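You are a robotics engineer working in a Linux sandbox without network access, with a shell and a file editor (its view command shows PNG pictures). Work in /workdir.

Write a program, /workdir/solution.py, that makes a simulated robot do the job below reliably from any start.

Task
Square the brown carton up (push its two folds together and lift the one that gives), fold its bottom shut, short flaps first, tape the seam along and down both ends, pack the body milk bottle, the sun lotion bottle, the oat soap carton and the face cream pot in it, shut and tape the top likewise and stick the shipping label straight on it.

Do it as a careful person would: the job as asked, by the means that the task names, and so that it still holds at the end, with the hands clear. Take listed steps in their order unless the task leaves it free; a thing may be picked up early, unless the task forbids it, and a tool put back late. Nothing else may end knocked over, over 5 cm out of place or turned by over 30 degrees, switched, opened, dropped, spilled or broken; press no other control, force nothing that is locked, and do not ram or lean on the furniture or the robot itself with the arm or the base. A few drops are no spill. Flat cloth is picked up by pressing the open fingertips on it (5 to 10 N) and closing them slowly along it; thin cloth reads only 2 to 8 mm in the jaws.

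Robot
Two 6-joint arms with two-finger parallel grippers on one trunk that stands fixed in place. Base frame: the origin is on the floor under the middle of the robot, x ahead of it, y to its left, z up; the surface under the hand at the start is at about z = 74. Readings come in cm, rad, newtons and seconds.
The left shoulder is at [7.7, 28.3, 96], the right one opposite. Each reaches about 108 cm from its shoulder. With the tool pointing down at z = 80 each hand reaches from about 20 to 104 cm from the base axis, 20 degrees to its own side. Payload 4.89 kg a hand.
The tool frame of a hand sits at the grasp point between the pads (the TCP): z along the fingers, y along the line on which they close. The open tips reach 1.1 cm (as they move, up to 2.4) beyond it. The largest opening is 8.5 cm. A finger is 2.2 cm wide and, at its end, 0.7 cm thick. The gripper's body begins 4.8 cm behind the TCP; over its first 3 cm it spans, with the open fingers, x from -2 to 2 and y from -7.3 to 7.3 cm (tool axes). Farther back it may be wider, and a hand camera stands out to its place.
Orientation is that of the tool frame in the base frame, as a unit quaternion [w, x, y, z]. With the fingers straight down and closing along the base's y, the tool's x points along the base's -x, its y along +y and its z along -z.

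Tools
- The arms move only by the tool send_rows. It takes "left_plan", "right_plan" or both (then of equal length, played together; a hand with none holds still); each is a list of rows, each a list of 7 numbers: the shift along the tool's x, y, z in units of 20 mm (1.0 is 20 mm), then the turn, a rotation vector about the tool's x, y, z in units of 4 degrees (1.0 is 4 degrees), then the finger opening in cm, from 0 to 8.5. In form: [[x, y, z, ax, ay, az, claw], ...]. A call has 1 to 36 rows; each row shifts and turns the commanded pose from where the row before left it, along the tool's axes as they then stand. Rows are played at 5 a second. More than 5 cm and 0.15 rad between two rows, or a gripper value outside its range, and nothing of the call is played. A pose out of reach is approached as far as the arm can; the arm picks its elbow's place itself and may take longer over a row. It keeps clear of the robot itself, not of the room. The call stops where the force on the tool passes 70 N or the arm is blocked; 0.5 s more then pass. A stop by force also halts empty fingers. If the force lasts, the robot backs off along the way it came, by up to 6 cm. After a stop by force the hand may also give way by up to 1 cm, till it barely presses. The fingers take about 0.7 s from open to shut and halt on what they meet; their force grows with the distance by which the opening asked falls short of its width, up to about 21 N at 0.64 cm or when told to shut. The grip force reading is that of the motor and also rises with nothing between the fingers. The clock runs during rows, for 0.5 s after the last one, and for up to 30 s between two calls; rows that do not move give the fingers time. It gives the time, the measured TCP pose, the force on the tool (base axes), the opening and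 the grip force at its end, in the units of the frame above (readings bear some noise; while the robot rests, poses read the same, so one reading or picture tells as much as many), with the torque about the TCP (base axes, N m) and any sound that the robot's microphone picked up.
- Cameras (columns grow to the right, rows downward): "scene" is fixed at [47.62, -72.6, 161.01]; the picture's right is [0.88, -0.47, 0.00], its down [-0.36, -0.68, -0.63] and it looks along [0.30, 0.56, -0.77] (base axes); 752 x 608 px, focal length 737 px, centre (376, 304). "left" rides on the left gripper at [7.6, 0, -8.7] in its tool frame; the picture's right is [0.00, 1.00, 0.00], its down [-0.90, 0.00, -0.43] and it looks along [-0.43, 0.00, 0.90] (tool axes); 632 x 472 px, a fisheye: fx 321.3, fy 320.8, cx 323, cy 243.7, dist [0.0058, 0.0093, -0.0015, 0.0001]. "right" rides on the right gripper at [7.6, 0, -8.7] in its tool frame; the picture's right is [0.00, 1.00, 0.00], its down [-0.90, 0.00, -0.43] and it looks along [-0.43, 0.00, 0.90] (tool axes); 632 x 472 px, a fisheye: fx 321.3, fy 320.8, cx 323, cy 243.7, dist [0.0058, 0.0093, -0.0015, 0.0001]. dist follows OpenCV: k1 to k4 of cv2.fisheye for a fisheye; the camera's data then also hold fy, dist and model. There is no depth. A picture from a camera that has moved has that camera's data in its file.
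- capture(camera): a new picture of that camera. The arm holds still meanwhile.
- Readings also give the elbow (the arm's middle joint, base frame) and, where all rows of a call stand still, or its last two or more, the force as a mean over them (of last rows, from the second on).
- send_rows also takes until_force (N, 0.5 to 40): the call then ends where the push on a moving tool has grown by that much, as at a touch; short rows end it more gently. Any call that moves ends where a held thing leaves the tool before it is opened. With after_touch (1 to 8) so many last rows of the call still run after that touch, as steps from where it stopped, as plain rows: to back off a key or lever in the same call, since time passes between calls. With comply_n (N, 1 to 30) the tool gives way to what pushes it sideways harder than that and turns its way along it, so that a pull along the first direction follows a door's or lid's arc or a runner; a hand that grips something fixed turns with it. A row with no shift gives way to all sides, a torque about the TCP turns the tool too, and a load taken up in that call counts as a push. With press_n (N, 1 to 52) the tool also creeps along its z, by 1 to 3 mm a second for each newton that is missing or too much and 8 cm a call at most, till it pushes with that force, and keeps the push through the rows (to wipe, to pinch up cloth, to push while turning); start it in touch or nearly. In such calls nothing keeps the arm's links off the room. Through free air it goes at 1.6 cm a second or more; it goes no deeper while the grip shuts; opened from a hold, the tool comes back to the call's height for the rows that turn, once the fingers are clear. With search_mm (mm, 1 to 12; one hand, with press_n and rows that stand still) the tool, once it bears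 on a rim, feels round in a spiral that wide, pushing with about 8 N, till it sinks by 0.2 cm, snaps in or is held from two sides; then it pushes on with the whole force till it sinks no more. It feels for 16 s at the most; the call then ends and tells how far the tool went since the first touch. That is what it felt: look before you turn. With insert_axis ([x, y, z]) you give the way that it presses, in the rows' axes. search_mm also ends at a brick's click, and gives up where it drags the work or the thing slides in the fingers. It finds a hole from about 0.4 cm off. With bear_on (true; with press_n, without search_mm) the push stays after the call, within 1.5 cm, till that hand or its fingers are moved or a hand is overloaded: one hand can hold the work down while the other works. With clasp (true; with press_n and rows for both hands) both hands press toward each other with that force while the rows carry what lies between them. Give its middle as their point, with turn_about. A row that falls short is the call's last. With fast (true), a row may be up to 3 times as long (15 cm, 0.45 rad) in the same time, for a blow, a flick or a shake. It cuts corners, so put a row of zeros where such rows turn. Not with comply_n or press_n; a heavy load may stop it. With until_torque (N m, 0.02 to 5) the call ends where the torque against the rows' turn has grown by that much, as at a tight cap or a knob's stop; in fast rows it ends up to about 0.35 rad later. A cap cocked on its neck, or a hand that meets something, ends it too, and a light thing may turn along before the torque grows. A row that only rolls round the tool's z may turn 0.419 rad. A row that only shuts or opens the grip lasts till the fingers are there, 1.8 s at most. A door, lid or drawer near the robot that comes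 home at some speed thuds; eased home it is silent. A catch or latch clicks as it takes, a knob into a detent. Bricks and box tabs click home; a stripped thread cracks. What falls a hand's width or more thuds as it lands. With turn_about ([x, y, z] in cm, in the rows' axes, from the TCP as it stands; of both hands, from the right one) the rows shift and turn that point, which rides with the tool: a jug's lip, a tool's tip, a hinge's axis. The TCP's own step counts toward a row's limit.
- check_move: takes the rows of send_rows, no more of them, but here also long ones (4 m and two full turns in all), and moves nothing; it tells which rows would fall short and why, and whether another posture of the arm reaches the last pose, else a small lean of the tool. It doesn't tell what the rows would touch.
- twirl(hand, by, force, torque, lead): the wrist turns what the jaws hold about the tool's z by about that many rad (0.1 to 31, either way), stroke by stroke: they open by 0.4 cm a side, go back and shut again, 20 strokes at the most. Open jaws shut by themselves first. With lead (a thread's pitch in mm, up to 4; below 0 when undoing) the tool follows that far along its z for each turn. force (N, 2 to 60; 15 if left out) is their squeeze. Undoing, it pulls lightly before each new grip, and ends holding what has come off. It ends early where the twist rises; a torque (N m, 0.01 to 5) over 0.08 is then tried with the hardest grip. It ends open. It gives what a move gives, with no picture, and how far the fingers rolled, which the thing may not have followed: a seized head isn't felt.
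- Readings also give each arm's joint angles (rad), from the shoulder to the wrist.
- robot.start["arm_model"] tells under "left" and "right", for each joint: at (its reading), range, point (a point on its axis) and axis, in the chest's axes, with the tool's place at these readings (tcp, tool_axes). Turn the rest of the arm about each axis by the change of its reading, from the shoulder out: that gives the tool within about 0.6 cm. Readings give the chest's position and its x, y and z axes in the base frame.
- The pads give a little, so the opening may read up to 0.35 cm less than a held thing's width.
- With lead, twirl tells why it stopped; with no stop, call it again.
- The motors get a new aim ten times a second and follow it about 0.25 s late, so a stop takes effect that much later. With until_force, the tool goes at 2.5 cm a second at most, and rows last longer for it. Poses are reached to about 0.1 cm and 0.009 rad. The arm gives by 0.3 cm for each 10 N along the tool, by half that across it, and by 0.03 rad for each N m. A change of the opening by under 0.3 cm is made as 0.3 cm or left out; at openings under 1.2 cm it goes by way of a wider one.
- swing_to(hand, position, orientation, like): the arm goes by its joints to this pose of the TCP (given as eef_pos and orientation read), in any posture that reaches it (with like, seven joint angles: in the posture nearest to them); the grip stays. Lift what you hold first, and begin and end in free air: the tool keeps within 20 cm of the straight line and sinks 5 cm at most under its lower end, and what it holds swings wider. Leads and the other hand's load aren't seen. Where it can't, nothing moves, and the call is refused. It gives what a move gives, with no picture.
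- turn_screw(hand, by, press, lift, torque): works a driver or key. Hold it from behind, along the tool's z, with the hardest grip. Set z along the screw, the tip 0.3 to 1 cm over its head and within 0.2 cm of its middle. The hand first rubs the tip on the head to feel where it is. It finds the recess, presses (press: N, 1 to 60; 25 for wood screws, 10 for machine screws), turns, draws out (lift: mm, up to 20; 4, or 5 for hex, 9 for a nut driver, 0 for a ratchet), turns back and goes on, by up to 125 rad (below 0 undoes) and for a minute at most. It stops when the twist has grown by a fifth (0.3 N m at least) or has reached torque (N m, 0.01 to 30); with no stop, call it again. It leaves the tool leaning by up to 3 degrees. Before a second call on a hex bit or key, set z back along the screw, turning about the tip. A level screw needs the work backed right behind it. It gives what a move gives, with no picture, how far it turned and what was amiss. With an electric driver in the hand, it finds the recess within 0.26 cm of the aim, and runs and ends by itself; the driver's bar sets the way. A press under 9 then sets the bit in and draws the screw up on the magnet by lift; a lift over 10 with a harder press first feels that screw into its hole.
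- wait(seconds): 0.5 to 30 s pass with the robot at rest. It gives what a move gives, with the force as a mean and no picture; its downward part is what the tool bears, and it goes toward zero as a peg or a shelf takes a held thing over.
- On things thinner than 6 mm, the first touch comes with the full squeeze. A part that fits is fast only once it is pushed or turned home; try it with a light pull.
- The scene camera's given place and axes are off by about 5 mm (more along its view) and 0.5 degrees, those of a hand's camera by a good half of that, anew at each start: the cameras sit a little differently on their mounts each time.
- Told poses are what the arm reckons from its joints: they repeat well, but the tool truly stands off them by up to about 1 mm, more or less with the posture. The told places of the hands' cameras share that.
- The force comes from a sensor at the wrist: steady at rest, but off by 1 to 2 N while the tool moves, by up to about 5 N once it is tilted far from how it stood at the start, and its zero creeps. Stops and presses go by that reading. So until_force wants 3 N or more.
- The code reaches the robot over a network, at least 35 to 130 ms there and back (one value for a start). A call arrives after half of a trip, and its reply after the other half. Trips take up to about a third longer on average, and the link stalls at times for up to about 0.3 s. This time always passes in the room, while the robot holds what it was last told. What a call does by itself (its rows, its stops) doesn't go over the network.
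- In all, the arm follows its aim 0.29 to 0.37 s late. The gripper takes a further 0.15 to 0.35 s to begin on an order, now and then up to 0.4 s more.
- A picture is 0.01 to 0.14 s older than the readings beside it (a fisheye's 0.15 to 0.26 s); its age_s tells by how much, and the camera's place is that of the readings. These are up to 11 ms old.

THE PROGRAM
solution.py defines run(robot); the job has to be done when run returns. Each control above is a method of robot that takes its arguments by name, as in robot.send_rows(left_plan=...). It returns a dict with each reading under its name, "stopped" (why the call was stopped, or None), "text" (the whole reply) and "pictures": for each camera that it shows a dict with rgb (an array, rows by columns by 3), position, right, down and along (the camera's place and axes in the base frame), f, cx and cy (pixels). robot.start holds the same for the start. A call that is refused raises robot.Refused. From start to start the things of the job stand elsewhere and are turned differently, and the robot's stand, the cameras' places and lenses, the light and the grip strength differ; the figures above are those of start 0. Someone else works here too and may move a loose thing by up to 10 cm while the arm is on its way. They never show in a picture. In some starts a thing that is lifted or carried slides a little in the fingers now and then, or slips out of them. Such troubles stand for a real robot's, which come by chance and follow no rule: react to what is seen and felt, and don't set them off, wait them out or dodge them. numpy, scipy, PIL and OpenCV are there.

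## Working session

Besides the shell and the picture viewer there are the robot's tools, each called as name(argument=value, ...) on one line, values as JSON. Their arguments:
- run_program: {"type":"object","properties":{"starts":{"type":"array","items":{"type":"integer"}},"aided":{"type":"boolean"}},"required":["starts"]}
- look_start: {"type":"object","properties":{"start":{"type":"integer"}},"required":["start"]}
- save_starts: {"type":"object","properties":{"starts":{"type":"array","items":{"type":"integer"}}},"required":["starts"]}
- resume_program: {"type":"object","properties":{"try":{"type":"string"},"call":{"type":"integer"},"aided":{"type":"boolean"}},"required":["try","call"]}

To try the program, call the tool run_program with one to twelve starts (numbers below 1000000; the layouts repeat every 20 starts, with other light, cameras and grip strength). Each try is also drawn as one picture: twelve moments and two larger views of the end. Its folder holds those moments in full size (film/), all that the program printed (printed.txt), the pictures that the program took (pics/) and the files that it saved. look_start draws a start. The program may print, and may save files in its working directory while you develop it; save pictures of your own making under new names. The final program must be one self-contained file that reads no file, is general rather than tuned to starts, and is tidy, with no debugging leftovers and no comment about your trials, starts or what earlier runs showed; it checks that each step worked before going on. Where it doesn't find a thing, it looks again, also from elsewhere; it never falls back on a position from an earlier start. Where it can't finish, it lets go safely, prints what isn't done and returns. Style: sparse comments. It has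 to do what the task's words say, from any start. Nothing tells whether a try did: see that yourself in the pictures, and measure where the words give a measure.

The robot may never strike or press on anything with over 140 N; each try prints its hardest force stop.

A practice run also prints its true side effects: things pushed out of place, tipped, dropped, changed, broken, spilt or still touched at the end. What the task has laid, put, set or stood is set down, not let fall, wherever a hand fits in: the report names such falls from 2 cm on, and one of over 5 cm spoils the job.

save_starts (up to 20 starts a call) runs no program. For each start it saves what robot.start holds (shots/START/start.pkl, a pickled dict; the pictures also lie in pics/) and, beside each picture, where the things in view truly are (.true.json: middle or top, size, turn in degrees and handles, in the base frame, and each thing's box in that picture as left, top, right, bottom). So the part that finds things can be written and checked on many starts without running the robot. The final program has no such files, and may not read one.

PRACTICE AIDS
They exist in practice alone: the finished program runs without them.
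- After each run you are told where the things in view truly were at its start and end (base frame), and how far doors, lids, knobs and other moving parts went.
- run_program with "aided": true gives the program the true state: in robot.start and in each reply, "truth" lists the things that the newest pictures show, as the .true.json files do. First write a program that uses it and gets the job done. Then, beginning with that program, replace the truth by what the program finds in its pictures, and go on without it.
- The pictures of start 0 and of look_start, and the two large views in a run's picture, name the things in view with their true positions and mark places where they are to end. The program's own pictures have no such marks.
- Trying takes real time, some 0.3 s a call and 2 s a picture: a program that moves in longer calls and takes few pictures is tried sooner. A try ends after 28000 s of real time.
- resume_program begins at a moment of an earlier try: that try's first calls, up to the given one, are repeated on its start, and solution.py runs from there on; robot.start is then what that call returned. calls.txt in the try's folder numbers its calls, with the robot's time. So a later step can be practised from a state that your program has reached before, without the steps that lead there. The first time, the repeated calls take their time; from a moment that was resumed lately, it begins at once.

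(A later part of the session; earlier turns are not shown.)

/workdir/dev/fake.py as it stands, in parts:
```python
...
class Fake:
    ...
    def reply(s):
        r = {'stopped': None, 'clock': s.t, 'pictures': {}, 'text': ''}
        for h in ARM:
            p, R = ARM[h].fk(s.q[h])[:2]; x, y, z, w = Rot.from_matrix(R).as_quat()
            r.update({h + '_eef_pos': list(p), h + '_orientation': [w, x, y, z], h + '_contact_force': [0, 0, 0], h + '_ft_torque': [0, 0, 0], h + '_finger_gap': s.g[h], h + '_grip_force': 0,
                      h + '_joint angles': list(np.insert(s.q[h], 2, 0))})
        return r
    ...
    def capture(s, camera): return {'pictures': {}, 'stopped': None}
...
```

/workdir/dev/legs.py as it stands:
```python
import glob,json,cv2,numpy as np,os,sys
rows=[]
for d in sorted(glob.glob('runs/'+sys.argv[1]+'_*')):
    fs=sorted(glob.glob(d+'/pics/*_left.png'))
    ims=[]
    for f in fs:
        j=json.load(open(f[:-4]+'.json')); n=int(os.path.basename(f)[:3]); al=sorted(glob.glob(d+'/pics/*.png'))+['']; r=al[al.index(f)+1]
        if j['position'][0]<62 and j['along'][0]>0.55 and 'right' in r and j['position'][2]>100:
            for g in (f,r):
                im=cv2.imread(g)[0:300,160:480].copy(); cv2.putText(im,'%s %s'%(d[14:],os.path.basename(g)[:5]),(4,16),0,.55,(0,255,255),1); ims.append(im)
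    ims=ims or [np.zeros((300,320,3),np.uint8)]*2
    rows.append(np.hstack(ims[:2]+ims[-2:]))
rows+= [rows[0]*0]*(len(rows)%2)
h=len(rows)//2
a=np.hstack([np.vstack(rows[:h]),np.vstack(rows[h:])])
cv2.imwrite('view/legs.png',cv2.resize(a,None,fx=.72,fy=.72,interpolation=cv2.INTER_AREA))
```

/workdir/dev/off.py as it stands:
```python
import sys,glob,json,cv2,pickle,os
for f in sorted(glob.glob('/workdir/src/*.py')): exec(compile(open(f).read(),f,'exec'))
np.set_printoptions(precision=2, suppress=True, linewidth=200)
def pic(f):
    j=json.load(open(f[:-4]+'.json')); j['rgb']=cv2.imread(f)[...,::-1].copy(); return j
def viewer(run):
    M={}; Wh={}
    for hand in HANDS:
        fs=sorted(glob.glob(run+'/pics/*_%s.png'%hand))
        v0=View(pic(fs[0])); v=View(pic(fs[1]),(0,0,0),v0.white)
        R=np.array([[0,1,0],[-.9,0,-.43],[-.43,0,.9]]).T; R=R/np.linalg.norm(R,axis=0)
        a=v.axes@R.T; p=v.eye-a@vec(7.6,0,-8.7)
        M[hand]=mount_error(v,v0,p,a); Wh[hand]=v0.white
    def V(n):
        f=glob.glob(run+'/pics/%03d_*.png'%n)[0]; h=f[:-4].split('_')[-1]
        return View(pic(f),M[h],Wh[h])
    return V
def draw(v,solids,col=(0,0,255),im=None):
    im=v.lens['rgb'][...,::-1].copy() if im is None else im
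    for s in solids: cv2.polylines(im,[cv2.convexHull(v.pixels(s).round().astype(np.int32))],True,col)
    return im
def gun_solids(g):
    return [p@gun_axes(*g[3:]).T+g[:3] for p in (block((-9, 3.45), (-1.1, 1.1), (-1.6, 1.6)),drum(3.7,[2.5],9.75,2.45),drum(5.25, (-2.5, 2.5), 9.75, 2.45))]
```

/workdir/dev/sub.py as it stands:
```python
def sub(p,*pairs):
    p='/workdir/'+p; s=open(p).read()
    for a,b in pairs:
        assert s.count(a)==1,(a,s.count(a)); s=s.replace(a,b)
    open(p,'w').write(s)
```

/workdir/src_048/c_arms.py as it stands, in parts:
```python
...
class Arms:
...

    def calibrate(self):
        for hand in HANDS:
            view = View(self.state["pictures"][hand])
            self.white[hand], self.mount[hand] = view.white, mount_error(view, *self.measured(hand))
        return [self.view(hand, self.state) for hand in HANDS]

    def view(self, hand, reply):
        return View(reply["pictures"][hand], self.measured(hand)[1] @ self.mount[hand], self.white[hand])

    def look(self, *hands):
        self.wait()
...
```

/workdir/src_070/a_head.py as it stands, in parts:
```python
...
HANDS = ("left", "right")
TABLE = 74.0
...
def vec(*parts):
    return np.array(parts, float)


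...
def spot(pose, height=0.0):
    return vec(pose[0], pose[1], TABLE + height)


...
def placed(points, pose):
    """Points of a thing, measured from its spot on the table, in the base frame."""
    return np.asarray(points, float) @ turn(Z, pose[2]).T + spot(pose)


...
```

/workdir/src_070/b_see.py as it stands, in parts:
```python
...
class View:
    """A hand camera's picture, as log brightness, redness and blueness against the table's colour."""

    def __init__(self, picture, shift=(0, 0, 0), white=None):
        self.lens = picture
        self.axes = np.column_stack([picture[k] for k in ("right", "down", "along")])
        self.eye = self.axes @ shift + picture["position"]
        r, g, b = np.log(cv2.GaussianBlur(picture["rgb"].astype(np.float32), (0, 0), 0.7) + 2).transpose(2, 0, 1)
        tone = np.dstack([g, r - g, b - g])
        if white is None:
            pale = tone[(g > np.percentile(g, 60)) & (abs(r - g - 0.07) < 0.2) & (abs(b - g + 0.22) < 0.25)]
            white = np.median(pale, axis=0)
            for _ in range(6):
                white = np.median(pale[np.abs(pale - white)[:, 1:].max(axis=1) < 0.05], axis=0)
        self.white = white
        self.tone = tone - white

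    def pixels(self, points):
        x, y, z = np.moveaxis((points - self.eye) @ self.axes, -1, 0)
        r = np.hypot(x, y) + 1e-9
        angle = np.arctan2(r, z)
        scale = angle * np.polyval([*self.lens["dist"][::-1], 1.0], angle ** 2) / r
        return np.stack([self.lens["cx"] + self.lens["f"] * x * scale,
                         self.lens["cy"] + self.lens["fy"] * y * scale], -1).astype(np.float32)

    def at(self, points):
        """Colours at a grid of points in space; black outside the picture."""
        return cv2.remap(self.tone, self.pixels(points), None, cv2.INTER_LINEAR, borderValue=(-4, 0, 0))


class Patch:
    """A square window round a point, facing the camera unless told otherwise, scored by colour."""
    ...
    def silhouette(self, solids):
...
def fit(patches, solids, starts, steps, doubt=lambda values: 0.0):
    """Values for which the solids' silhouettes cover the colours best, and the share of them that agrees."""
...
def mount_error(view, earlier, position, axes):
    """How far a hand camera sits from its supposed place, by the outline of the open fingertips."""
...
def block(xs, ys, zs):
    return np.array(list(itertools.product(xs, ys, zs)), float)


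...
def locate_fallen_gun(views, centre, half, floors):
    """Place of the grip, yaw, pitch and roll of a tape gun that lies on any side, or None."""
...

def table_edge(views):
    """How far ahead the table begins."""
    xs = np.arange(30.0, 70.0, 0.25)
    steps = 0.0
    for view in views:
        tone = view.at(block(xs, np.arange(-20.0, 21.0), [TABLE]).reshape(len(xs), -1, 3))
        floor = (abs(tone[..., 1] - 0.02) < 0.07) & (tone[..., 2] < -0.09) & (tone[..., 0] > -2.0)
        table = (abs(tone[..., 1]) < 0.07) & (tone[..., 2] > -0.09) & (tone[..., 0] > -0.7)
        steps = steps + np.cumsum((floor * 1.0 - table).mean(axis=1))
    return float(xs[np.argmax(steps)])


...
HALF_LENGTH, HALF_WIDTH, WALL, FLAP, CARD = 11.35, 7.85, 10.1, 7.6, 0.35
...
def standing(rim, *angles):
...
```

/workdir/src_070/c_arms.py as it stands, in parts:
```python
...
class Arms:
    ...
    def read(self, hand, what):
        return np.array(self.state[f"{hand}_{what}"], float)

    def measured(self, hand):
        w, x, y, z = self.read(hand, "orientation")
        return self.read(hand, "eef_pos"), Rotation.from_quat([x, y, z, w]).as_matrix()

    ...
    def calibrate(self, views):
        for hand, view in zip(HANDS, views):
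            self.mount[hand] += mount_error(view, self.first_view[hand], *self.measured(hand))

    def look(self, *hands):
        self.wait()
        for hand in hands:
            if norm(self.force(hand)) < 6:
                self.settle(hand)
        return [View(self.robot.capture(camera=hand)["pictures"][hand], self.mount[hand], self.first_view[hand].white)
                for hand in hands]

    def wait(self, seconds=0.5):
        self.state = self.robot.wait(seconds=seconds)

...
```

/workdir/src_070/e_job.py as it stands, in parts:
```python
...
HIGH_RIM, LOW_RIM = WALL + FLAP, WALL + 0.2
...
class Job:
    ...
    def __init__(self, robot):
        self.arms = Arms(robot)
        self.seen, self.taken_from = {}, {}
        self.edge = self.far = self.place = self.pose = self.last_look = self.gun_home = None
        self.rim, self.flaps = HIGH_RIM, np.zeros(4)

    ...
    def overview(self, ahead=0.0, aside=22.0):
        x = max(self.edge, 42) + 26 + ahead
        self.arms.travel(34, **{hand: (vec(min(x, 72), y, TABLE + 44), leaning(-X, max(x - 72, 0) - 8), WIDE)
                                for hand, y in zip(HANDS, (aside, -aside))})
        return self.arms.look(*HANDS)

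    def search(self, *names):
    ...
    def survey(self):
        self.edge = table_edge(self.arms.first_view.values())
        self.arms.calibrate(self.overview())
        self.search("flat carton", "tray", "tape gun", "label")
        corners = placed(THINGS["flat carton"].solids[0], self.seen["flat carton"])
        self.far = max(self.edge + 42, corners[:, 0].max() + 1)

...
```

```bash
cd /workdir && sed -n 290,400p src/e_job.py; ls runs/070_start270/pics/*.png | tail -26 | xargs -n1 basename | tr '\n' ' '
```

```text
        c, d, n = self.axes()
        goal = vec(*self.place, SEAM_BEARING) + 2 * X
        self.tip(c + d + HALF_LENGTH * Z, n, spot(goal, 6.4), heading(goal[2] - 90), HALF_WIDTH, -60, 15.9)
        self.pose, self.rim, self.flaps = goal, LOW_RIM, np.zeros(4)
        self.see_flaps()

    # Folding

    def on_flaps(self, short, angle, radius, lean, off=0.0, inside=False):
        """Both hands with their fingertips on a pair of flaps that stand at this angle."""
        c, d, n = self.axes()
        way, half, height, gap = (d, HALF_LENGTH, self.rim - 0.4, 0.0) if short else (n, HALF_WIDTH, self.rim, 5.0)
        poses = []
        for out in (way, -way):
            normal = (out * cosd(angle) + Z * sind(angle)) * (-1 if inside else 1)
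            point = c + out * (half - CARD / 2) + height * Z + radius * (Z * cosd(angle) - out * sind(angle))
            poses.append(touching(point + normal * (CARD / 2 + off), normal, leaning(out, lean), gap))
        return poses

    def fold_in_turn(self, short, path, lean):
        """Each hand folds its flap while the other braces the wall, or the carton would slide; then both do."""
        arms = self.arms
        ready, beside, brace = (self.on_flaps(short, 0, radius, lean, off)
                                for radius, off in ((3, 1.2), (-0.8, 1.2), (-1, 0)))
        for own, other in ((1, 0), (0, 1)):
            arms.one(HANDS[other], ready[other], beside[other], brace[other], step=1.0)
            folded = arms.one(HANDS[own], *(poses[own] for poses in path), step=0.5, until_force=20)
            arms.one(HANDS[own], *(poses[own] for poses in path[-2::-1] if folded), ready[own], step=1.2)
            arms.one(HANDS[other], beside[other], ready[other], step=1.0)
            expect(folded, "a flap catches")
        arms.both(*path, step=1.0)

    def fold_short_flaps(self):
        """Creased well past level, they stay down under the long flaps."""
        arms = self.arms
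        self.see_flaps()

        def at(angle, off=0.0):
            return self.on_flaps(True, angle, 4.6, 8, off)

        arms.travel(self.rim + 13, **dict(zip(HANDS, self.on_flaps(True, 0, 9.5, 0, 2.5))))
        expect(arms.both(self.on_flaps(True, 0, 4.6, 4, 2.5), step=0.5, until_force=8), "a short flap is in the way")
        self.fold_in_turn(True, [at(angle) for angle in range(0, 91, 15)], 9)
        self.flaps[:2] = 60
        arms.both(at(110), at(130), at(153 if self.rim > LOW_RIM else 150), step=0.5, until_force=14)
        arms.wait(16)
        arms.both(at(110), at(85, 3), step=1.2)
        arms.both(at(85, 11))
        self.flaps[:2] = 88
        self.see_flaps()
        expect(self.flaps[:2].min() > 70, "a short flap doesn't stay down")

    def fold_long_flaps(self):
        arms = self.arms
        c, _, n = self.see_flaps()

        def at_edges(angle, off=0.0):
            """The fingers' flat sides against the flaps' free edges, which would catch under the linkage above."""
            return [tips_at(c + out * (HALF_WIDTH - FLAP * sind(angle) + off) + (self.rim + FLAP * cosd(angle)) * Z
                            + 1.8 * leaning(out, 15)[:, 2], leaning(out, 15), 5.0, x=-1.1) for out in (n, -n)]

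        widest = min(0.0, self.flaps[2:].min())
        beside = at_edges(widest, 2.0)
        arms.travel(self.rim + 13, **{hand: shifted(pose, 4 * Z) for hand, pose in zip(HANDS, beside)})
        expect(arms.both(beside, step=0.5, until_force=8), "a long flap is in the way")
        path = [self.on_flaps(False, angle, radius, 28) for angle, radius in
                ((15, 3.2), (35, 3.7), (50, 4.5), (65, 5), (80, 5), (90, 5))]
        if widest < -12:
            arms.both(*(at_edges(angle) for angle in np.linspace(widest, -5, 6)), step=0.8)
            expect(arms.both(self.on_flaps(False, 10, 5.5, 20), self.on_flaps(False, 30, 5.2, 28), *path[2:],
                             step=0.5, until_force=20), "a flap catches")
        else:
            self.fold_in_turn(False, path, 28)
        self.flaps = vec(90, 90, 45, 45)
        arms.both(self.on_flaps(False, 96, 5, 28), step=0.5)
        arms.wait(8)
        arms.both(*path[4:1:-1], self.on_flaps(False, 30, 5, 28, 3), step=1.2)
        self.see_flaps()
        expect(self.flaps[2:].min() > 28, "a long flap doesn't stay down")

    def spread(self):
        """Bends the long flaps outward, so that a hand gets down to the bottom."""
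        arms = self.arms
        self.see_flaps()

        def inside(angle, radius=5.0, off=0.0):
            return self.on_flaps(False, angle, radius, 15, off, inside=True)

        arms.travel(self.rim + 13, **dict(zip(HANDS, inside(0, 9.5, 1.6))))
        expect(arms.both(inside(0, 5.5, 1.6), step=0.5, until_force=8), "a long flap is in the way")
        arms.both(*(inside(-angle) for angle in (10, 30, 50, 70, 90, 100, 110)), step=1.0)
        arms.wait(4)
        arms.both(inside(-90), inside(-70), inside(-50), inside(-30, 6, 1), inside(-10, 12, 1), step=1.2)
        self.flaps[2:] = -62
        self.see_flaps()
        expect(self.flaps[2:].max() < -40, "the long flaps sprang back")

    # Taping

    def pressing(self, out, along, across, height, gap, lean=28):
        """The left fingertips over a place on the shut flaps."""
        c, d, n = self.axes()
        return touching(c + d * along + n * across + (self.rim + CARD / 2 + height) * Z, Z, leaning(out, lean), gap)

    def take_gun(self):
        arms, gun = self.arms, self.seen["tape gun"]
        for _ in range(3):
            grip = (placed(GUN_HANDLE, gun), turn(Z, gun[2]) @ gun_in_hand(0), 5.0)
            arms.travel(12, right=opened(shifted(grip, 7 * Z), WIDE))
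            again = locate(arms.look("right"), "tape gun", gun, 14)
            if again is not None and norm((again - gun)[:2]) < 1.5:
186_left.png 187_right.png 198_left.png 199_right.png 210_left.png 211_right.png 220_left.png 221_right.png 224_left.png 225_right.png 233_left.png 234_right.png 237_left.png 238_right.png 245_left.png 246_right.png 250_left.png 251_right.png 258_left.png 259_right.png 262_left.png 263_right.png 270_left.png 271_right.png 275_left.png 276_right.png 
```

View /workdir/view/m.png

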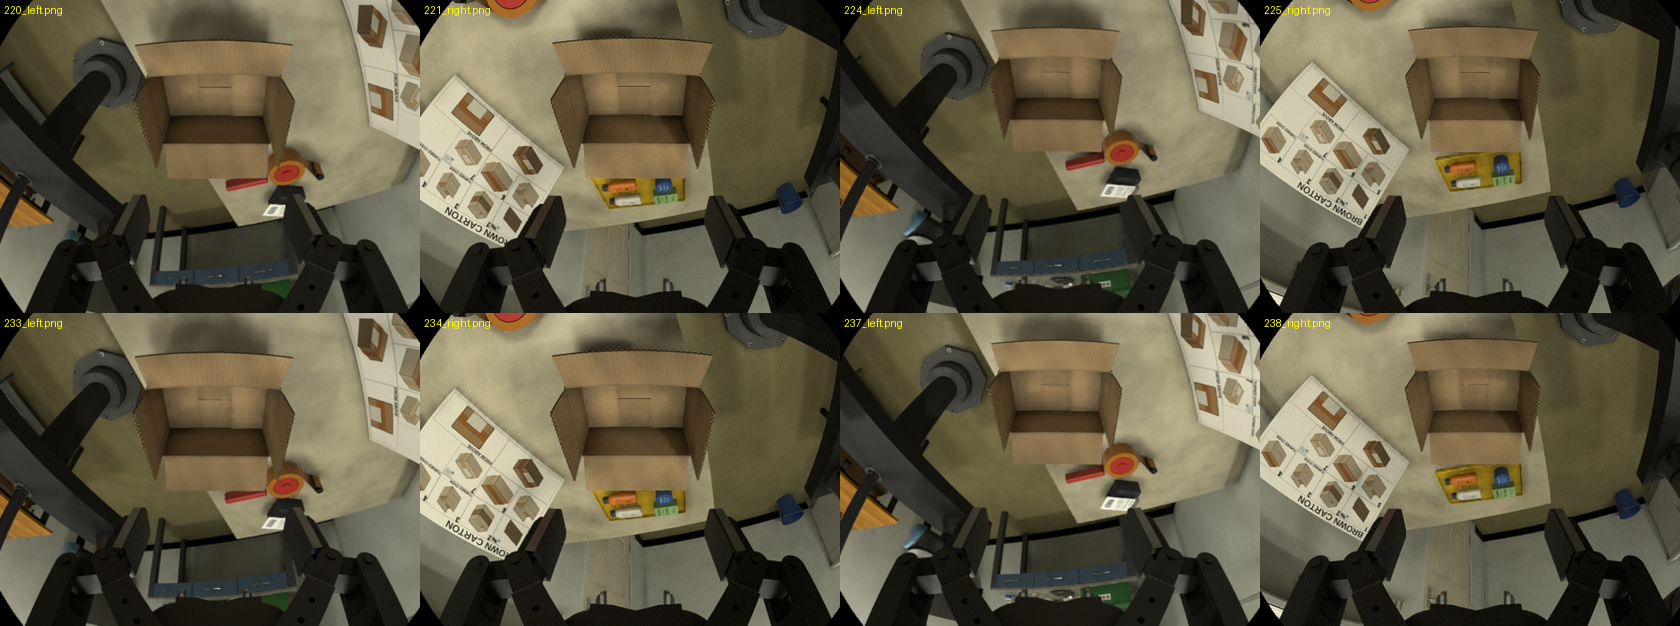

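```bash
cd /workdir && cat > /tmp/t.py <<'E'
exec(open('dev/off.py').read())
V=viewer('runs/070_start270')
ims=[]
for pair in ((210,211),(220,221),(224,225)):
    views=[V(n) for n in pair]
    pose=vec(70.3,-0.1,160); c=spot(pose); top=LOW_RIM+FLAP
    flaps=vec(0,0,0,0) if pair[0]==210 else vec(0,0,-62,-62)
    patches=[Patch(v,c+top/2*Z,28,"card tape",240) for v in views]
    values,share=fit(patches,lambda v:[placed(p,v) for p in standing(LOW_RIM,*v[3:])],[np.append(pose,flaps)],(1,1,4,6,6,6,6),lambda v: 2*np.log1p(((v[3:]-flaps)/12)**2).sum())
    print(pair,values,share,[v.white for v in views])
    for p,v in zip(patches,views):
        im=cv2.cvtColor(((p.score+1)*127).astype(np.uint8),cv2.COLOR_GRAY2BGR)
        m=p.silhouette([placed(q,values) for q in standing(LOW_RIM,*values[3:])])
        cs,_=cv2.findContours(m,cv2.RETR_LIST,cv2.CHAIN_APPROX_NONE); cv2.drawContours(im,cs,-1,(0,0,255))
        rgb=cv2.remap(v.lens['rgb'][...,::-1].copy(),v.pixels(p.grid),None,cv2.INTER_LINEAR)
        ims.append(np.vstack([rgb,im]))
cv2.imwrite('view/m.png',np.hstack(ims))
v=V(220)
for name,(x,y) in dict(floor=(150,200),floor2=(230,290),table=(480,120),flap=(320,90),inner=(320,150),dark=(320,195),far=(320,240),side=(225,170)).items():
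    print(name,np.median(v.tone[y-5:y+5,x-5:x+5].reshape(-1,3),axis=0))
v=V(221)
for name,(x,y) in dict(floor=(500,150),table=(150,100),flap=(320,90),inner=(320,150),dark=(320,195),far=(320,240),side=(225,170)).items():
    print(name,np.median(v.tone[y-5:y+5,x-5:x+5].reshape(-1,3),axis=0))
E
python3 /tmp/t.py
```

```text
(210, 211) [ 70.12  -0.21 160.19   1.87   1.6    6.6    3.13] 0.9291767684352807 [array([ 4.67,  0.07, -0.41], dtype=float32), array([ 5.15,  0.05, -0.23], dtype=float32)]
(220, 221) [ 70.2   -0.41 161.74   0.12   1.84 -62.2  -31.39] 0.6646106632500728 [array([ 4.67,  0.07, -0.41], dtype=float32), array([ 5.15,  0.05, -0.23], dtype=float32)]
(224, 225) [ 70.15  -0.51 161.55   0.22   2.84 -65.9  -52.28] 0.6170367070759875 [array([ 4.67,  0.07, -0.41], dtype=float32), array([ 5.15,  0.05, -0.23], dtype=float32)]
floor [-0.32  0.01 -0.03]
floor2 [-0.19  0.   -0.01]
table [ 0.3  -0.02  0.18]
flap [0.13 0.11 0.04]
inner [0.01 0.11 0.05]
dark [-0.73  0.22 -0.15]
far [0.05 0.12 0.04]
side [-0.59  0.19 -0.09]
floor [-0.71  0.03 -0.21]
table [-0.17  0.01 -0.  ]
flap [-0.4   0.14 -0.16]
inner [-0.49  0.14 -0.16]
dark [-0.9   0.18 -0.24]
far [-0.35  0.14 -0.15]
side [-0.86  0.17 -0.23]
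```

View /workdir/view/m.png

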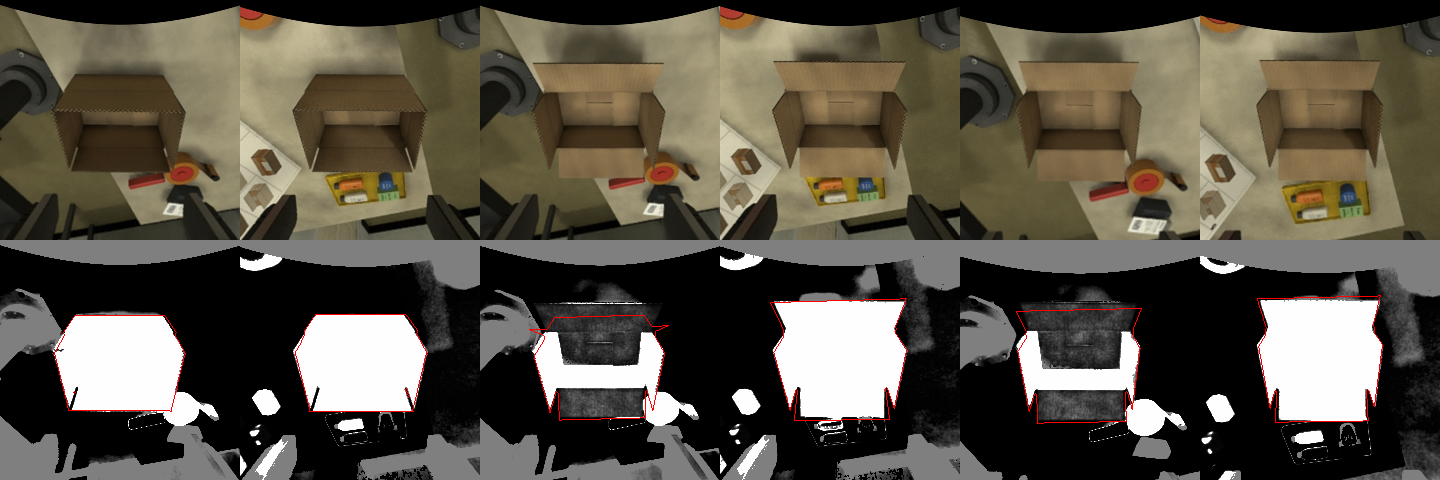

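```bash
cd /workdir && cat src/c_arms.py; python3 dev/mont.py view/m.png 4 420 runs/070_start270/pics/{000_left,000_right,004_left,005_right}.png; ls shots | wc -l; ls runs | wc -l
```

```text
# ---- Moving. A hand's pose is (position, tool axes, opening); None keeps a part as it is.

def down(yaw=0.0):
    """Fingers straight down; at yaw 0 the camera is on the robot's side."""
    return frame(-Z, -heading(yaw))


def leaning(out, lean):
    """The camera is on the side `out`, and the wrist leans that way."""
    return frame(-Z * cosd(lean) - out * sind(lean), out)


def tips_at(point, axes, gap, x=0.0, y=0.0):
    """The pose that brings a place on the fingertips' end plane to the point."""
    reach = np.interp(gap, [0, 2, 4, 6, 7.5, 8.5], [2.45, 2.42, 2.22, 1.87, 1.47, 1.12])
    return point - axes @ vec(x, y, reach), axes, gap


def touching(point, normal, axes, gap):
    """The pose in which the fingertips just touch a surface at the point."""
    return tips_at(point + normal * (1.1 * abs(normal @ axes[:, 0]) + (gap / 2 + 0.7) * abs(normal @ axes[:, 1])),
                   axes, gap)


def shifted(pose, by):
    return pose[0] + by, pose[1], pose[2]


def opened(pose, gap):
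    return pose[0], pose[1], gap


def rotvec(start, end):
    return Rotation.from_matrix(start.T @ end).as_rotvec()


def halfway(hand, start, end):
    """Tool axes midway, going round the way that the wrist's range allows."""
    middle = -45 if hand == "left" else 45
    spin = wrap(bearing(-end[:, 0]) - middle) - wrap(bearing(-start[:, 0]) - middle)
    return turn(Z, spin / 2) @ start @ Rotation.from_rotvec(rotvec(start, turn(Z, -spin) @ end) / 2).as_matrix()


class Arms:
    """Both arms with their cameras, moved by poses in the base frame."""

    def __init__(self, robot):
        self.robot, self.state = robot, robot.start
        self.aim = {hand: (*self.measured(hand), WIDE) for hand in HANDS}
        self.first_view = {hand: View(robot.start["pictures"][hand]) for hand in HANDS}
        self.mount = {hand: np.zeros(3) for hand in HANDS}
        self.holding = set()

    def read(self, hand, what):
        return np.array(self.state[f"{hand}_{what}"], float)

    def measured(self, hand):
        w, x, y, z = self.read(hand, "orientation")
        return self.read(hand, "eef_pos"), Rotation.from_quat([x, y, z, w]).as_matrix()

    def force(self, hand):
        return self.read(hand, "mean force" if f"{hand}_mean force" in self.state else "contact_force")

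    def calibrate(self, views):
        for hand, view in zip(HANDS, views):
            self.mount[hand] += mount_error(view, self.first_view[hand], *self.measured(hand))

    def look(self, *hands):
        self.wait()
        for hand in hands:
            if norm(self.force(hand)) < 6:
                self.settle(hand)
        return [View(self.robot.capture(camera=hand)["pictures"][hand], self.mount[hand], self.first_view[hand].white)
                for hand in hands]

    def wait(self, seconds=0.5):
        self.state = self.robot.wait(seconds=seconds)

    def settle(self, hand, pressing=False):
        """Takes the aim from the readings; a hand that presses stands short of its aim."""
        position, axes = self.measured(hand)
        force = self.force(hand)
        self.aim[hand] = (position - force / 25 * (pressing and norm(force) > 6), axes, self.aim[hand][2])

    def split(self, paths, step):
        """Per hand the poses, one to a row, that lead along its path. A hand that holds something stays shut."""
        poses = {hand: [self.aim[hand]] for hand in paths}
        for goals in zip(*paths.values()):
            legs = {}
            for hand, goal in zip(paths, goals):
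                start = poses[hand][-1]
                position, axes, gap = (old if new is None else new for old, new in zip(start, goal))
                legs[hand] = (start, position - start[0], rotvec(start[1], axes), gap * (hand not in self.holding))
            count = max(1, *(math.ceil(max(norm(way) / step, norm(spin) / 0.12) - 1e-3)
                             for _, way, spin, _ in legs.values()))
            for hand, (start, way, spin, gap) in legs.items():
                poses[hand] += [(start[0] + way * t, start[1] @ Rotation.from_rotvec(spin * t).as_matrix(), gap)
                                for t in np.arange(1, count + 1) / count]
        return {hand: poses[hand][1:] for hand in paths}

    def move(self, paths, step=3.0, **options):
        """Takes each hand along its poses, in step with the other. False if a touch ended the move early."""
        for _ in range(12):
            poses = self.split(paths, step)
            total = len(next(iter(poses.values())))
            count = math.ceil(total / math.ceil(total / 36))
            plans = {f"{hand}_plan": [[*map(float, a[1].T @ (b[0] - a[0]) / 2),
                                       *map(float, np.degrees(rotvec(a[1], b[1])) / 4), float(b[2])]
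                                      for a, b in zip([self.aim[hand], *poses[hand]], poses[hand][:count])]
                     for hand in poses}
            self.state = self.robot.send_rows(**plans, **options)
            stop = self.state["stopped"] or ""
            short = {key.split()[0]: str(text) for key, text in self.state.items() if "hand out of reach" in key}
            count = min([count, *map(int, re.findall(r"row (\d+)", " ".join([stop, *short.values()])))])
            for hand in poses:
                self.aim[hand] = poses[hand][count - 1]
            for hand in short:
                self.settle(hand)
            if "left the tool" in stop:
                # The end of a mere press is told so too. Either way both hands have gone slack.
                poses = {hand: poses.get(hand, [self.aim[hand]] * total) for hand in HANDS}
                count -= 1
                for hand in HANDS:
                    self.settle(hand)
                for hand in list(self.holding):
                    self.check_hold(hand)
            elif stop:
                for hand in poses:
                    self.settle(hand, pressing=True)
                expect("as much as was asked" in stop, stop)
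                return False
            if count == total:
                return True
            if short:
                count = min(count + 4, total - 1)  # cuts the corner that is out of reach
            paths = {hand: poses[hand][count:] for hand in poses}
        raise Failed("the arm keeps stopping")

    def one(self, hand, *poses, **options):
        return self.move({hand: poses}, **options)

    def both(self, *pairs, **options):
        return self.move(dict(zip(HANDS, zip(*pairs))), **options)

    def travel(self, height, **goals):
        """Up to that height over the table at least, across, and down to the goals."""
        paths = {}
        for hand, goal in goals.items():
            start = self.aim[hand]
            first, last = (pose[0] + Z * max(0.0, TABLE + height - pose[0][2]) for pose in (start, goal))
            paths[hand] = [(first, None, None), ((first + last) / 2, halfway(hand, start[1], goal[1]), goal[2]),
                           (last, goal[1], None), goal]
        self.move(paths, step=4.0)

    def grip(self, hand, gap):
        self.one(hand, (None, None, gap), (None, None, gap))

    def grasp(self, hand, width, within=0.6):
        self.grip(hand, 0.0)
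        self.wait()
        expect(abs(self.read(hand, "finger_gap") - width) < within, "the fingers missed their hold")
        self.holding.add(hand)

    def check_hold(self, hand):
        self.wait()
        if self.read(hand, "finger_gap") < 1.0:
            self.holding.discard(hand)
            raise Failed("the thing slipped out of the fingers")

    def release(self, hand, gap):
        self.holding.discard(hand)
        self.grip(hand, gap)

    def drag(self, hand, below_top, axes, shift, force):
        """Comes down on a thing's top with the fingertips, and draws it along."""
        pose = tips_at(below_top, axes, 1.5)
        self.one(hand, *[shifted(pose, 8 * Z)] * 3)
        expect(not self.one(hand, pose, step=0.5, until_force=4), "there is nothing under the fingertips")
        self.wait()
        pressing = shifted(self.aim[hand], (self.force(hand)[2] - force) / 25 * Z)
        self.one(hand, pressing, shifted(pressing, shift), shifted(pressing, shift + 3 * Z), step=0.5)
60
190
```

View /workdir/view/m.png

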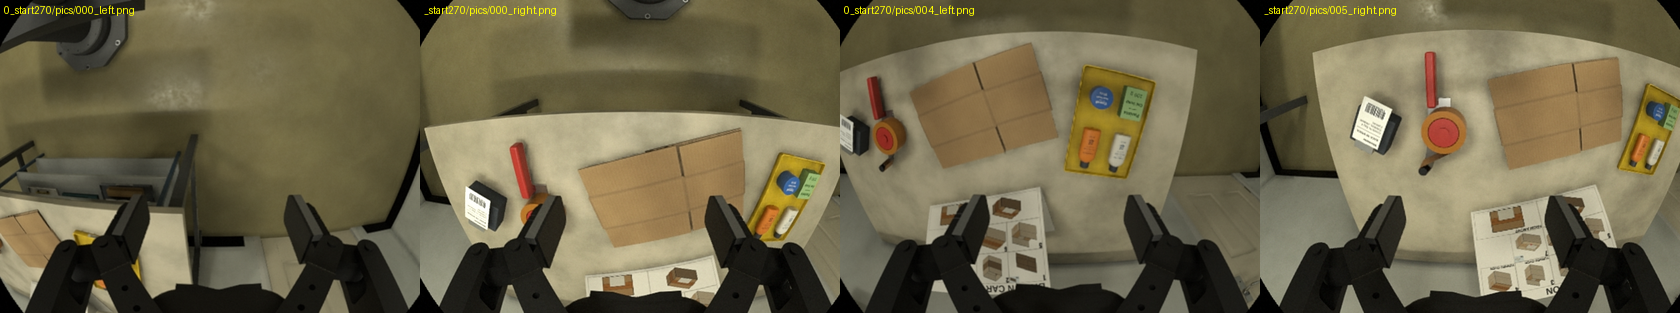

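```bash
cd /workdir && cat > /tmp/t.py <<'E'
exec(open('dev/off.py').read())
from multiprocessing import Pool
def table_white(v):
    t=(v.at(block(np.arange(60.,90),np.arange(-45.,46),[TABLE])[None])[0]+v.white)
    t=t[t[:,0]>v.white[0]-1.5]
    pale=t[(abs(t[:,1]-0.07)<0.2)&(abs(t[:,2]+0.22)<0.25)]
    w=np.median(pale,axis=0)
    for _ in range(6): w=np.median(pale[np.abs(pale-w)[:,1:].max(axis=1)<0.05],axis=0)
    return w
def one(r):
    try:
        first={h:pic(r+'/pics/000_%s.png'%h) for h in HANDS}
        over={h:pic(sorted(glob.glob(r+'/pics/*_%s.png'%h))[1]) for h in HANDS}
    except Exception as e: return None
    if abs(over['left']['position'][2]-126)>4: return None
    f={h:View(first[h]) for h in HANDS}; o={h:View(over[h]) for h in HANDS}
    g={h:table_white(o[h]) for h in HANDS}
    e0=table_edge(f.values()); e1=table_edge([View(first[h],white=o[h].white) for h in HANDS]); e2=table_edge(o.values())
    e3=table_edge([View(first[h],white=o[h].white) for h in HANDS]+list(o.values()))
    return r,np.array([f[h].white-o[h].white for h in HANDS]),np.array([g[h]-o[h].white for h in HANDS]),(e0,e1,e2,e3)
R=[x for x in Pool(8).map(one,[r for r in sorted(glob.glob('runs/*')) if int(r[5:8])>=41]) if x]
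print(len(R))
A=np.concatenate([x[1] for x in R]);B=np.concatenate([x[2] for x in R])
print('first-over',np.percentile(A,[0,5,25,50,75,95,100],axis=0).T)
print('geo-over',np.percentile(B,[0,5,25,50,75,95,100],axis=0).T)
for r,a,b,e in R:
    if abs(a[:,1:]).max()>0.03 or abs(b[:,1:]).max()>0.03 or np.ptp(e)>0.8: print(r,a.ravel(),b.ravel(),e)
print(sorted(set(round(x[3][3]) for x in R)))
E
python3 /tmp/t.py
```

```text
128
first-over [[-0.23 -0.1  -0.04  0.01  0.07  0.14  0.23]
 [-0.   -0.   -0.   -0.    0.    0.    0.02]
 [-0.19 -0.   -0.   -0.    0.    0.01  0.01]]
geo-over [[-0.17 -0.09 -0.07 -0.05 -0.03 -0.01  0.01]
 [ 0.    0.    0.    0.    0.    0.01  0.01]
 [-0.01 -0.   -0.   -0.    0.    0.    0.01]]
runs/041_start26 [ 0.02 -0.    0.    0.08  0.    0.  ] [-0.03  0.   -0.   -0.02  0.    0.  ] (47.0, 47.0, 46.0, 46.25)
runs/060_start246 [ 0.09 -0.    0.    0.01  0.    0.  ] [-0.02  0.   -0.   -0.03  0.    0.  ] (46.0, 46.0, 47.25, 46.0)
runs/064_start259 [ 0.1  -0.    0.    0.04  0.   -0.  ] [-0.05  0.   -0.   -0.04  0.   -0.  ] (37.25, 37.25, 36.25, 36.5)
runs/070_start270 [-0.23  0.02 -0.19  0.09 -0.    0.01] [-0.05  0.    0.   -0.05  0.    0.01] (56.25, 56.25, 56.5, 56.5)
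[36, 37, 41, 42, 46, 47, 51, 52, 56]
```

```bash
cd /workdir && cat > /tmp/e.py <<'E'
exec(open('dev/sub.py').read())
sub('src/b_see.py',
('''shift=(0, 0, 0), white=None):''','''shift=(0, 0, 0), white=(0, 0, 0)):'''),
('''        tone = np.dstack([g, r - g, b - g])
        if white is None:
            pale = tone[(g > np.percentile(g, 60)) & (abs(r - g - 0.07) < 0.2) & (abs(b - g + 0.22) < 0.25)]
            white = np.median(pale, axis=0)
            for _ in range(6):
                white = np.median(pale[np.abs(pale - white)[:, 1:].max(axis=1) < 0.05], axis=0)
        self.white = white
        self.tone = tone - white
''','''        self.tone = np.dstack([g, r - g, b - g]) - np.float32(white)
'''),
('''def table_edge(views):''','''def table_colour(view):
    """The commonest pale colour on the table top."""
    tone = view.at(block(range(60, 90), range(-50, 51), [TABLE])[None])[0]
    light, red, blue = tone.T
    pale = tone[(light > np.percentile(light, 40)) & (abs(red - 0.07) < 0.2) & (abs(blue + 0.22) < 0.25)]
    alike = np.abs(pale[:, None, 1:] - pale[:, 1:]).max(axis=2) < 0.04
    return np.median(pale[alike[alike.sum(axis=1).argmax()]], axis=0)


def table_edge(views):'''))
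sub('src/c_arms.py',
('''        self.first_view = {hand: View(robot.start["pictures"][hand]) for hand in HANDS}
        self.mount = {hand: np.zeros(3) for hand in HANDS}
        self.holding = set()
''','''        self.camera, self.holding = {}, set()
'''),
('''    def calibrate(self, views):
        for hand, view in zip(HANDS, views):
            self.mount[hand] += mount_error(view, self.first_view[hand], *self.measured(hand))
''','''    def calibrate(self):
        """Finds each camera's true place and its colour of the table, and gives the views that it took them from."""
        self.wait()
        views = []
        for hand in HANDS:
            now, first = (reply["pictures"][hand] for reply in (self.robot.capture(camera=hand), self.robot.start))
            self.camera[hand] = mount_error(View(now), View(first), *self.measured(hand)), table_colour(View(now))
            views += [View(picture, *self.camera[hand]) for picture in (now, first)]
        return views
'''),
('''        return [View(self.robot.capture(camera=hand)["pictures"][hand], self.mount[hand], self.first_view[hand].white)
                for hand in hands]
''','''        return [View(self.robot.capture(camera=hand)["pictures"][hand], *self.camera[hand]) for hand in hands]
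'''))
sub('src/e_job.py',
('''        self.edge = self.far = self.place = self.pose = self.last_look = self.gun_home = None
''','''        self.edge = self.far = 0.0
        self.place = self.pose = self.last_look = self.gun_home = None
'''),
('''                                for hand, y in zip(HANDS, (aside, -aside))})
        return self.arms.look(*HANDS)
''','''                                for hand, y in zip(HANDS, (aside, -aside))})
'''),
('''        self.edge = table_edge(self.arms.first_view.values())
        self.arms.calibrate(self.overview())
''','''        self.overview()
        self.edge = table_edge(self.arms.calibrate())
'''))
E
python3 /tmp/e.py; grep -n "overview\|first_view\|\.mount\|\.white" src/*.py dev/lab_head.py dev/probe.py dev/ends.py dev/legs.py; sed -n 397,490p src/e_job.py
```

```text
src/e_job.py:58:                ("take the hands away", self.overview)]
src/e_job.py:94:    def overview(self, ahead=0.0, aside=22.0):
src/e_job.py:103:            views = self.overview(*lookout)
src/e_job.py:160:        self.overview()
src/e_job.py:410:            gun = locate_fallen_gun(self.overview(*lookout), vec(self.edge + 18, -10), 45, (0, self.rim))
src/e_job.py:449:        self.overview(-10, 38)
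dev/lab_head.py:20:    job.overview(4, 13); A.first_view = {h: View(robot.capture(camera=h)['pictures'][h]) for h in HANDS}
dev/lab_head.py:21:    A.calibrate(job.overview())
dev/probe.py:105:    SEES.append((name, a, k, [(v.lens['position'], v.eye - v.lens['position'], v.white) for v in views], t, P.T)); pickle.dump(SEES, open('sees.pkl', 'wb'))
dev/probe.py:146:    state = ({k: v for k, v in vars(self).items() if k not in ('arms', 'begin', 'last_look')}, {k: v for k, v in vars(A).items() if k not in ('robot', 'state', 'first_view')}, P.calls, {h: v.white for h, v in A.first_view.items()})
dev/probe.py:161:        for h in HANDS: self.arms.first_view[h].white = whites[h]
            grip = (placed(GUN_HANDLE, gun), turn(Z, gun[2]) @ gun_in_hand(0), 5.0)
            arms.travel(12, right=opened(shifted(grip, 7 * Z), WIDE))
            again = locate(arms.look("right"), "tape gun", gun, 14)
            if again is not None and norm((again - gun)[:2]) < 1.5:
                break
            gun = self.find("tape gun", "right", down(gun[2]), (-6, 0, 0))
        expect(arms.one("right", grip, step=0.5, until_force=8), "the tape gun's handle isn't free")
        self.taken_from["right"] = grip
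        arms.grasp("right", 2.2)
        arms.one("right", shifted(grip, (self.rim + 11) * Z), step=1.5)

    def see_fallen_gun(self):
        for lookout in LOOKOUTS:
            gun = locate_fallen_gun(self.overview(*lookout), vec(self.edge + 18, -10), 45, (0, self.rim))
            if gun is not None:
                floor, hand, views = self.rim * (gun[2] > TABLE + self.rim), HANDS[int(gun[1] < 0)], []
                for aside in (8, -8):
                    above = spot(gun, max(self.rim + 14, floor + 24)) + aside * heading(gun[3] + 90)
                    beyond = max(above[0] - 76, 0)
                    self.arms.travel(self.rim + 14, **{hand: (above - X * beyond, leaning(-X, beyond), WIDE)})
                    views += self.arms.look(hand)
                gun = locate_fallen_gun(views, gun, 14, [floor])
                if gun is not None:
                    return gun
        raise Failed("I can't find the tape gun")

    def drag_gun(self, gun, way):
        """Draws the gun along by its roll, which keeps other things farthest off."""
        roll, axes = gun[:3] - gun_axes(*gun[3:]) @ (GUN_HANDLE * (1, 1, 0)), down(np.clip(bearing(-way), -130, 130))
        self.arms.travel(self.rim + 13, right=(roll + 14 * Z, axes, 1.5))
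        self.arms.drag("right", roll, axes, 6 * way, 18)

    def lay_gun_right(self, gun, side):
        """Held by the end of its handle, the gun pivots till it hangs, and can then be laid down on any side."""
        arms, home = self.arms, self.gun_home
        on_edge, flipped = side % 2, side not in (0, -1)
        end = gun[:3] - 6 * gun_axes(*gun[3:])[:, 0]
        out = (end - RIGHT_REACH_CENTRE) * (1, 1, 0)
        far, askew = norm(out), gun[3] - bearing(out)
        reaching = (turn(heading(gun[3] + 90), -np.interp(far, (76, 91), (0, 30)) * cosd(askew))
                    @ turn(heading(gun[3]), -np.interp(far, (89, 99), (0, 25)) * sind(askew)))
        wanted = 15 + wrap(gun[3] + 180 * flipped - 15)
        yaw = np.clip(wanted, -133, 170 + min(bearing(end - RIGHT_SHOULDER), -3))  # the wrist's range
        grip = (vec(*end[:2], max(end[2], TABLE + 2.7)), reaching @ down(yaw),
                min(4.8 + on_edge + 0.05 * abs(wanted - yaw), WIDE))
        rest, ahead = placed(GUN_HANDLE - 6 * X + 2 * on_edge * Z, home), heading(home[2])

        def laying(angle, lean, roll=0.0):
            """A gun on edge comes down aslant, with its roll lowest, so that it sinks onto its plate."""
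            return (rest + 26.5 * (ahead * (1 - cosd(angle)) + Z * sind(angle)),
                    turn(ahead, roll * on_edge) @ leaning(-ahead, lean), 6.0)

        self.overview(-10, 38)
        above, past = spot(end - unit(out) * max(far - 84, 0), 26), vec(min(end[0], 80), -30, TABLE + 32)
        with contextlib.suppress(Failed):
            arms.travel(32, right=(past, *grip[1:]))
            arms.one("right", (above, None, None), shifted(grip, 5 * Z))
            arms.one("right", grip, step=0.5, until_force=8)
        if norm(arms.measured("right")[0] - grip[0]) > 1.5:
            self.drag_gun(gun, unit((rest - end) * (1, 1, 0)))
            raise Failed("the end of the tape gun's handle wasn't free")
        self.taken_from["right"] = grip
        arms.grasp("right", 3.0, 1.3)
        over = vec(min(rest[0] + 8, 62), -32, TABLE + 39)
        arms.one("right", *((point, None, None) for point in (grip[0] + 5 * Z, above, past, over)), step=1.5)
        arms.travel(39, right=(over, down(home[2]), 0.0))
        arms.one("right", (over, leaning(-ahead, -33 * flipped), None), (over, leaning(-ahead, 20), None),
                 shifted(laying(60, 38), 5 * Z), laying(60, 38), laying(45, 32), laying(30, 26, 12),
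                 laying(15, 20, 25), laying(0, 15, 50), step=1.0)
        arms.release("right", 6.0)
        arms.one("right", shifted(arms.aim["right"], -6 * arms.aim["right"][1][:, 2]), (rest + 20 * Z, None, None))

    def fetch_gun(self):
        """Brings a gun that has fallen, or can't be gripped where it lies, back to its place."""
        for tries in range(4):
            if self.gun_home is None:
                return
            gun = self.see_fallen_gun()
            side = round(wrap(gun[5]) / 90)
            if (side == 0 and abs(wrap(gun[3] - self.gun_home[2])) < 20
                    and norm(gun[:3] - placed(GUN_HANDLE, self.gun_home)) < 2.5 + 2 * tries):
                self.seen["tape gun"], self.gun_home = self.gun_home, None
                return
            self.lay_gun_right(gun, side)
        raise Failed("the tape gun won't lie as it should")

    def gun_at(self, along, height, tilt, held):
        """The right hand's pose for a place of the roller over the seam; held is the gun's sag and length."""
        c, d, _ = self.axes()
        a, b = -d * sind(tilt) - Z * cosd(tilt), -d * cosd(tilt) + Z * sind(tilt)
        gun = np.column_stack([a, b, np.cross(a, b)])
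        return (c + d * along + (self.rim + CARD / 2 + height) * Z + gun @ vec(-held[1], GUN_GRIP[1], -0.15),
                gun @ gun_in_hand(held[0]), 0.0)
```

```bash
cd /workdir && cat > /tmp/e.py <<'E'
exec(open('dev/sub.py').read())
sub('src/e_job.py',
('''            views = self.overview(*lookout)
''','''            self.overview(*lookout)
            views = self.arms.look(*HANDS)
'''),
('''            gun = locate_fallen_gun(self.overview(*lookout), vec(self.edge + 18, -10), 45, (0, self.rim))
''','''            self.overview(*lookout)
            gun = locate_fallen_gun(self.arms.look(*HANDS), vec(self.edge + 18, -10), 45, (0, self.rim))
'''))
E
python3 /tmp/e.py
cat > /tmp/t.py <<'E'
exec(open('dev/off.py').read())
from multiprocessing import Pool
def old_white(v):
    tone=v.tone; g,r,b=np.moveaxis(tone,-1,0)
    pale = tone[(g > np.percentile(g, 60)) & (abs(r - 0.07) < 0.2) & (abs(b + 0.22) < 0.25)]
    white = np.median(pale, axis=0)
    for _ in range(6): white = np.median(pale[np.abs(pale - white)[:, 1:].max(axis=1) < 0.05], axis=0)
    return white
def margin(view,w,pc):
    tone = view.at(block(range(60, 90), range(-50, 51), [TABLE])[None])[0]
    light, red, blue = tone.T
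    pale = tone[(light > np.percentile(light, pc)) & (abs(red - 0.07) < 0.2) & (abs(blue + 0.22) < 0.25)]
    n = (np.abs(pale[:, None, 1:] - pale[:, 1:]).max(axis=2) < 0.04).sum(axis=1)
    other=np.abs(pale-w)[:,1:].max(axis=1)>0.07
    return n.max(), n[other].max() if other.any() else 0
def one(r):
    try:
        first={h:pic(r+'/pics/000_%s.png'%h) for h in HANDS}
        over={h:pic(sorted(glob.glob(r+'/pics/*_%s.png'%h))[1]) for h in HANDS}
    except Exception as e: return None
    if abs(over['left']['position'][2]-126)>4: return None
    o={h:View(over[h]) for h in HANDS}
    old={h:old_white(o[h]) for h in HANDS}; g={h:table_colour(o[h]) for h in HANDS}
    e0=table_edge([View(first[h],white=old[h]) for h in HANDS]); e1=table_edge([View(p[h],white=g[h]) for h in HANDS for p in (first,over)])
    return r,np.array([g[h]-old[h] for h in HANDS]),(e0,e1),[[margin(o[h],old[h],pc) for h in HANDS] for pc in (40,55,70)],np.array([g[h] for h in HANDS])
R=[x for x in Pool(8).map(one,[r for r in sorted(glob.glob('runs/*')) if int(r[5:8])>=41]) if x]
print(len(R))
B=np.concatenate([x[1] for x in R])
print('new-old',np.percentile(B,[0,5,25,50,75,95,100],axis=0).T)
print('white',np.percentile(np.concatenate([x[4] for x in R]),[0,5,25,50,75,95,100],axis=0).T)
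print('edge',np.percentile([x[2][1]-x[2][0] for x in R],[0,5,50,95,100]))
for k in range(3):
    M=np.array([x[3][k] for x in R]).reshape(-1,2); print(np.percentile(M[:,1]/M[:,0],[50,90,99,100]))
E
python3 /tmp/t.py
```

```text
128
new-old [[-0.14 -0.07 -0.05 -0.03 -0.02  0.01  0.02]
 [-0.    0.    0.    0.    0.    0.    0.01]
 [-0.01 -0.   -0.   -0.    0.    0.    0.01]]
white [[ 4.42  4.76  4.85  4.91  4.97  5.05  5.13]
 [-0.08  0.03  0.05  0.07  0.09  0.12  0.22]
 [-0.33 -0.27 -0.25 -0.23 -0.21 -0.19 -0.11]]
edge [-1.   -0.5   0.    0.16  0.25]
[0.14 0.36 0.49 0.55]
[0.1  0.18 0.24 0.32]
[0.12 0.23 0.29 0.3 ]
```

```bash
cd /workdir && cat > /tmp/e.py <<'E'
exec(open('dev/sub.py').read())
sub('src/b_see.py',('np.percentile(light, 40)','np.percentile(light, 55)'))
sub('dev/off.py',('v0=View(pic(fs[0])); v=View(pic(fs[1]),(0,0,0),v0.white)','v0=View(pic(fs[0])); v=View(pic(fs[1]))'),('Wh[hand]=v0.white','Wh[hand]=table_colour(v)'))
E
python3 /tmp/e.py; sed -n 12,30p dev/lab_head.py; awk 'length>120' src/*.py; dev/build.sh final; python3 -c "import ast;ast.parse(open('solution.py').read())"; python3 dev/ends.py 070; python3 dev/legs.py 070
```

```text
    if t: w = np.array(t['centre']) - c; s = 'label d%.2f n%.2f z%.2f yaw %.1f tilt %.0f' % (w @ d, w @ n, w[2] - 10.5, wrap(t['yaw'] - 90 - job.pose[2]), t['tilt'])
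    fl = ' '.join('%.1f' % T[k]['now'] for k in ('brown carton back top flap', 'brown carton front top flap') if k in T)
    print(tag, s, 'flaps', fl, *['%s F%s g%.2f' % (h[0], A.force(h), A.read(h, 'finger_gap')) for h in HANDS])
def boot2(robot, pose, rim, flaps, edge, home, label):
    job = boot(robot, pose); A = job.arms
    job.rim, job.flaps, job.edge, job.gun_home = rim, vec(*flaps), edge, vec(*home)
    job.seen.update({'tape gun': vec(*home), 'label': vec(*label)}); job.place = vec(max(59, edge + 12), pose[1])
    A.aim = {h: opened(A.aim[h], float(np.clip(A.read(h, 'finger_gap'), 0, WIDE))) for h in HANDS}
    job.overview(4, 13); A.first_view = {h: View(robot.capture(camera=h)['pictures'][h]) for h in HANDS}
    A.calibrate(job.overview())
    return job
def true_gun(job, tag=''):
    for cam in ('scene', 'right'):
        T = {t['name']: t for t in job.arms.robot.capture(camera=cam).get('truth')}
        if 'red tape gun' in T:
            t = T['red tape gun']; print(tag, 'true gun', t['centre'], t['yaw'], t['tilt'], t['handles']); return
def spy_moves(job):
    A = job.arms; send = A.robot.send_rows; last = [None]
    class R:
```

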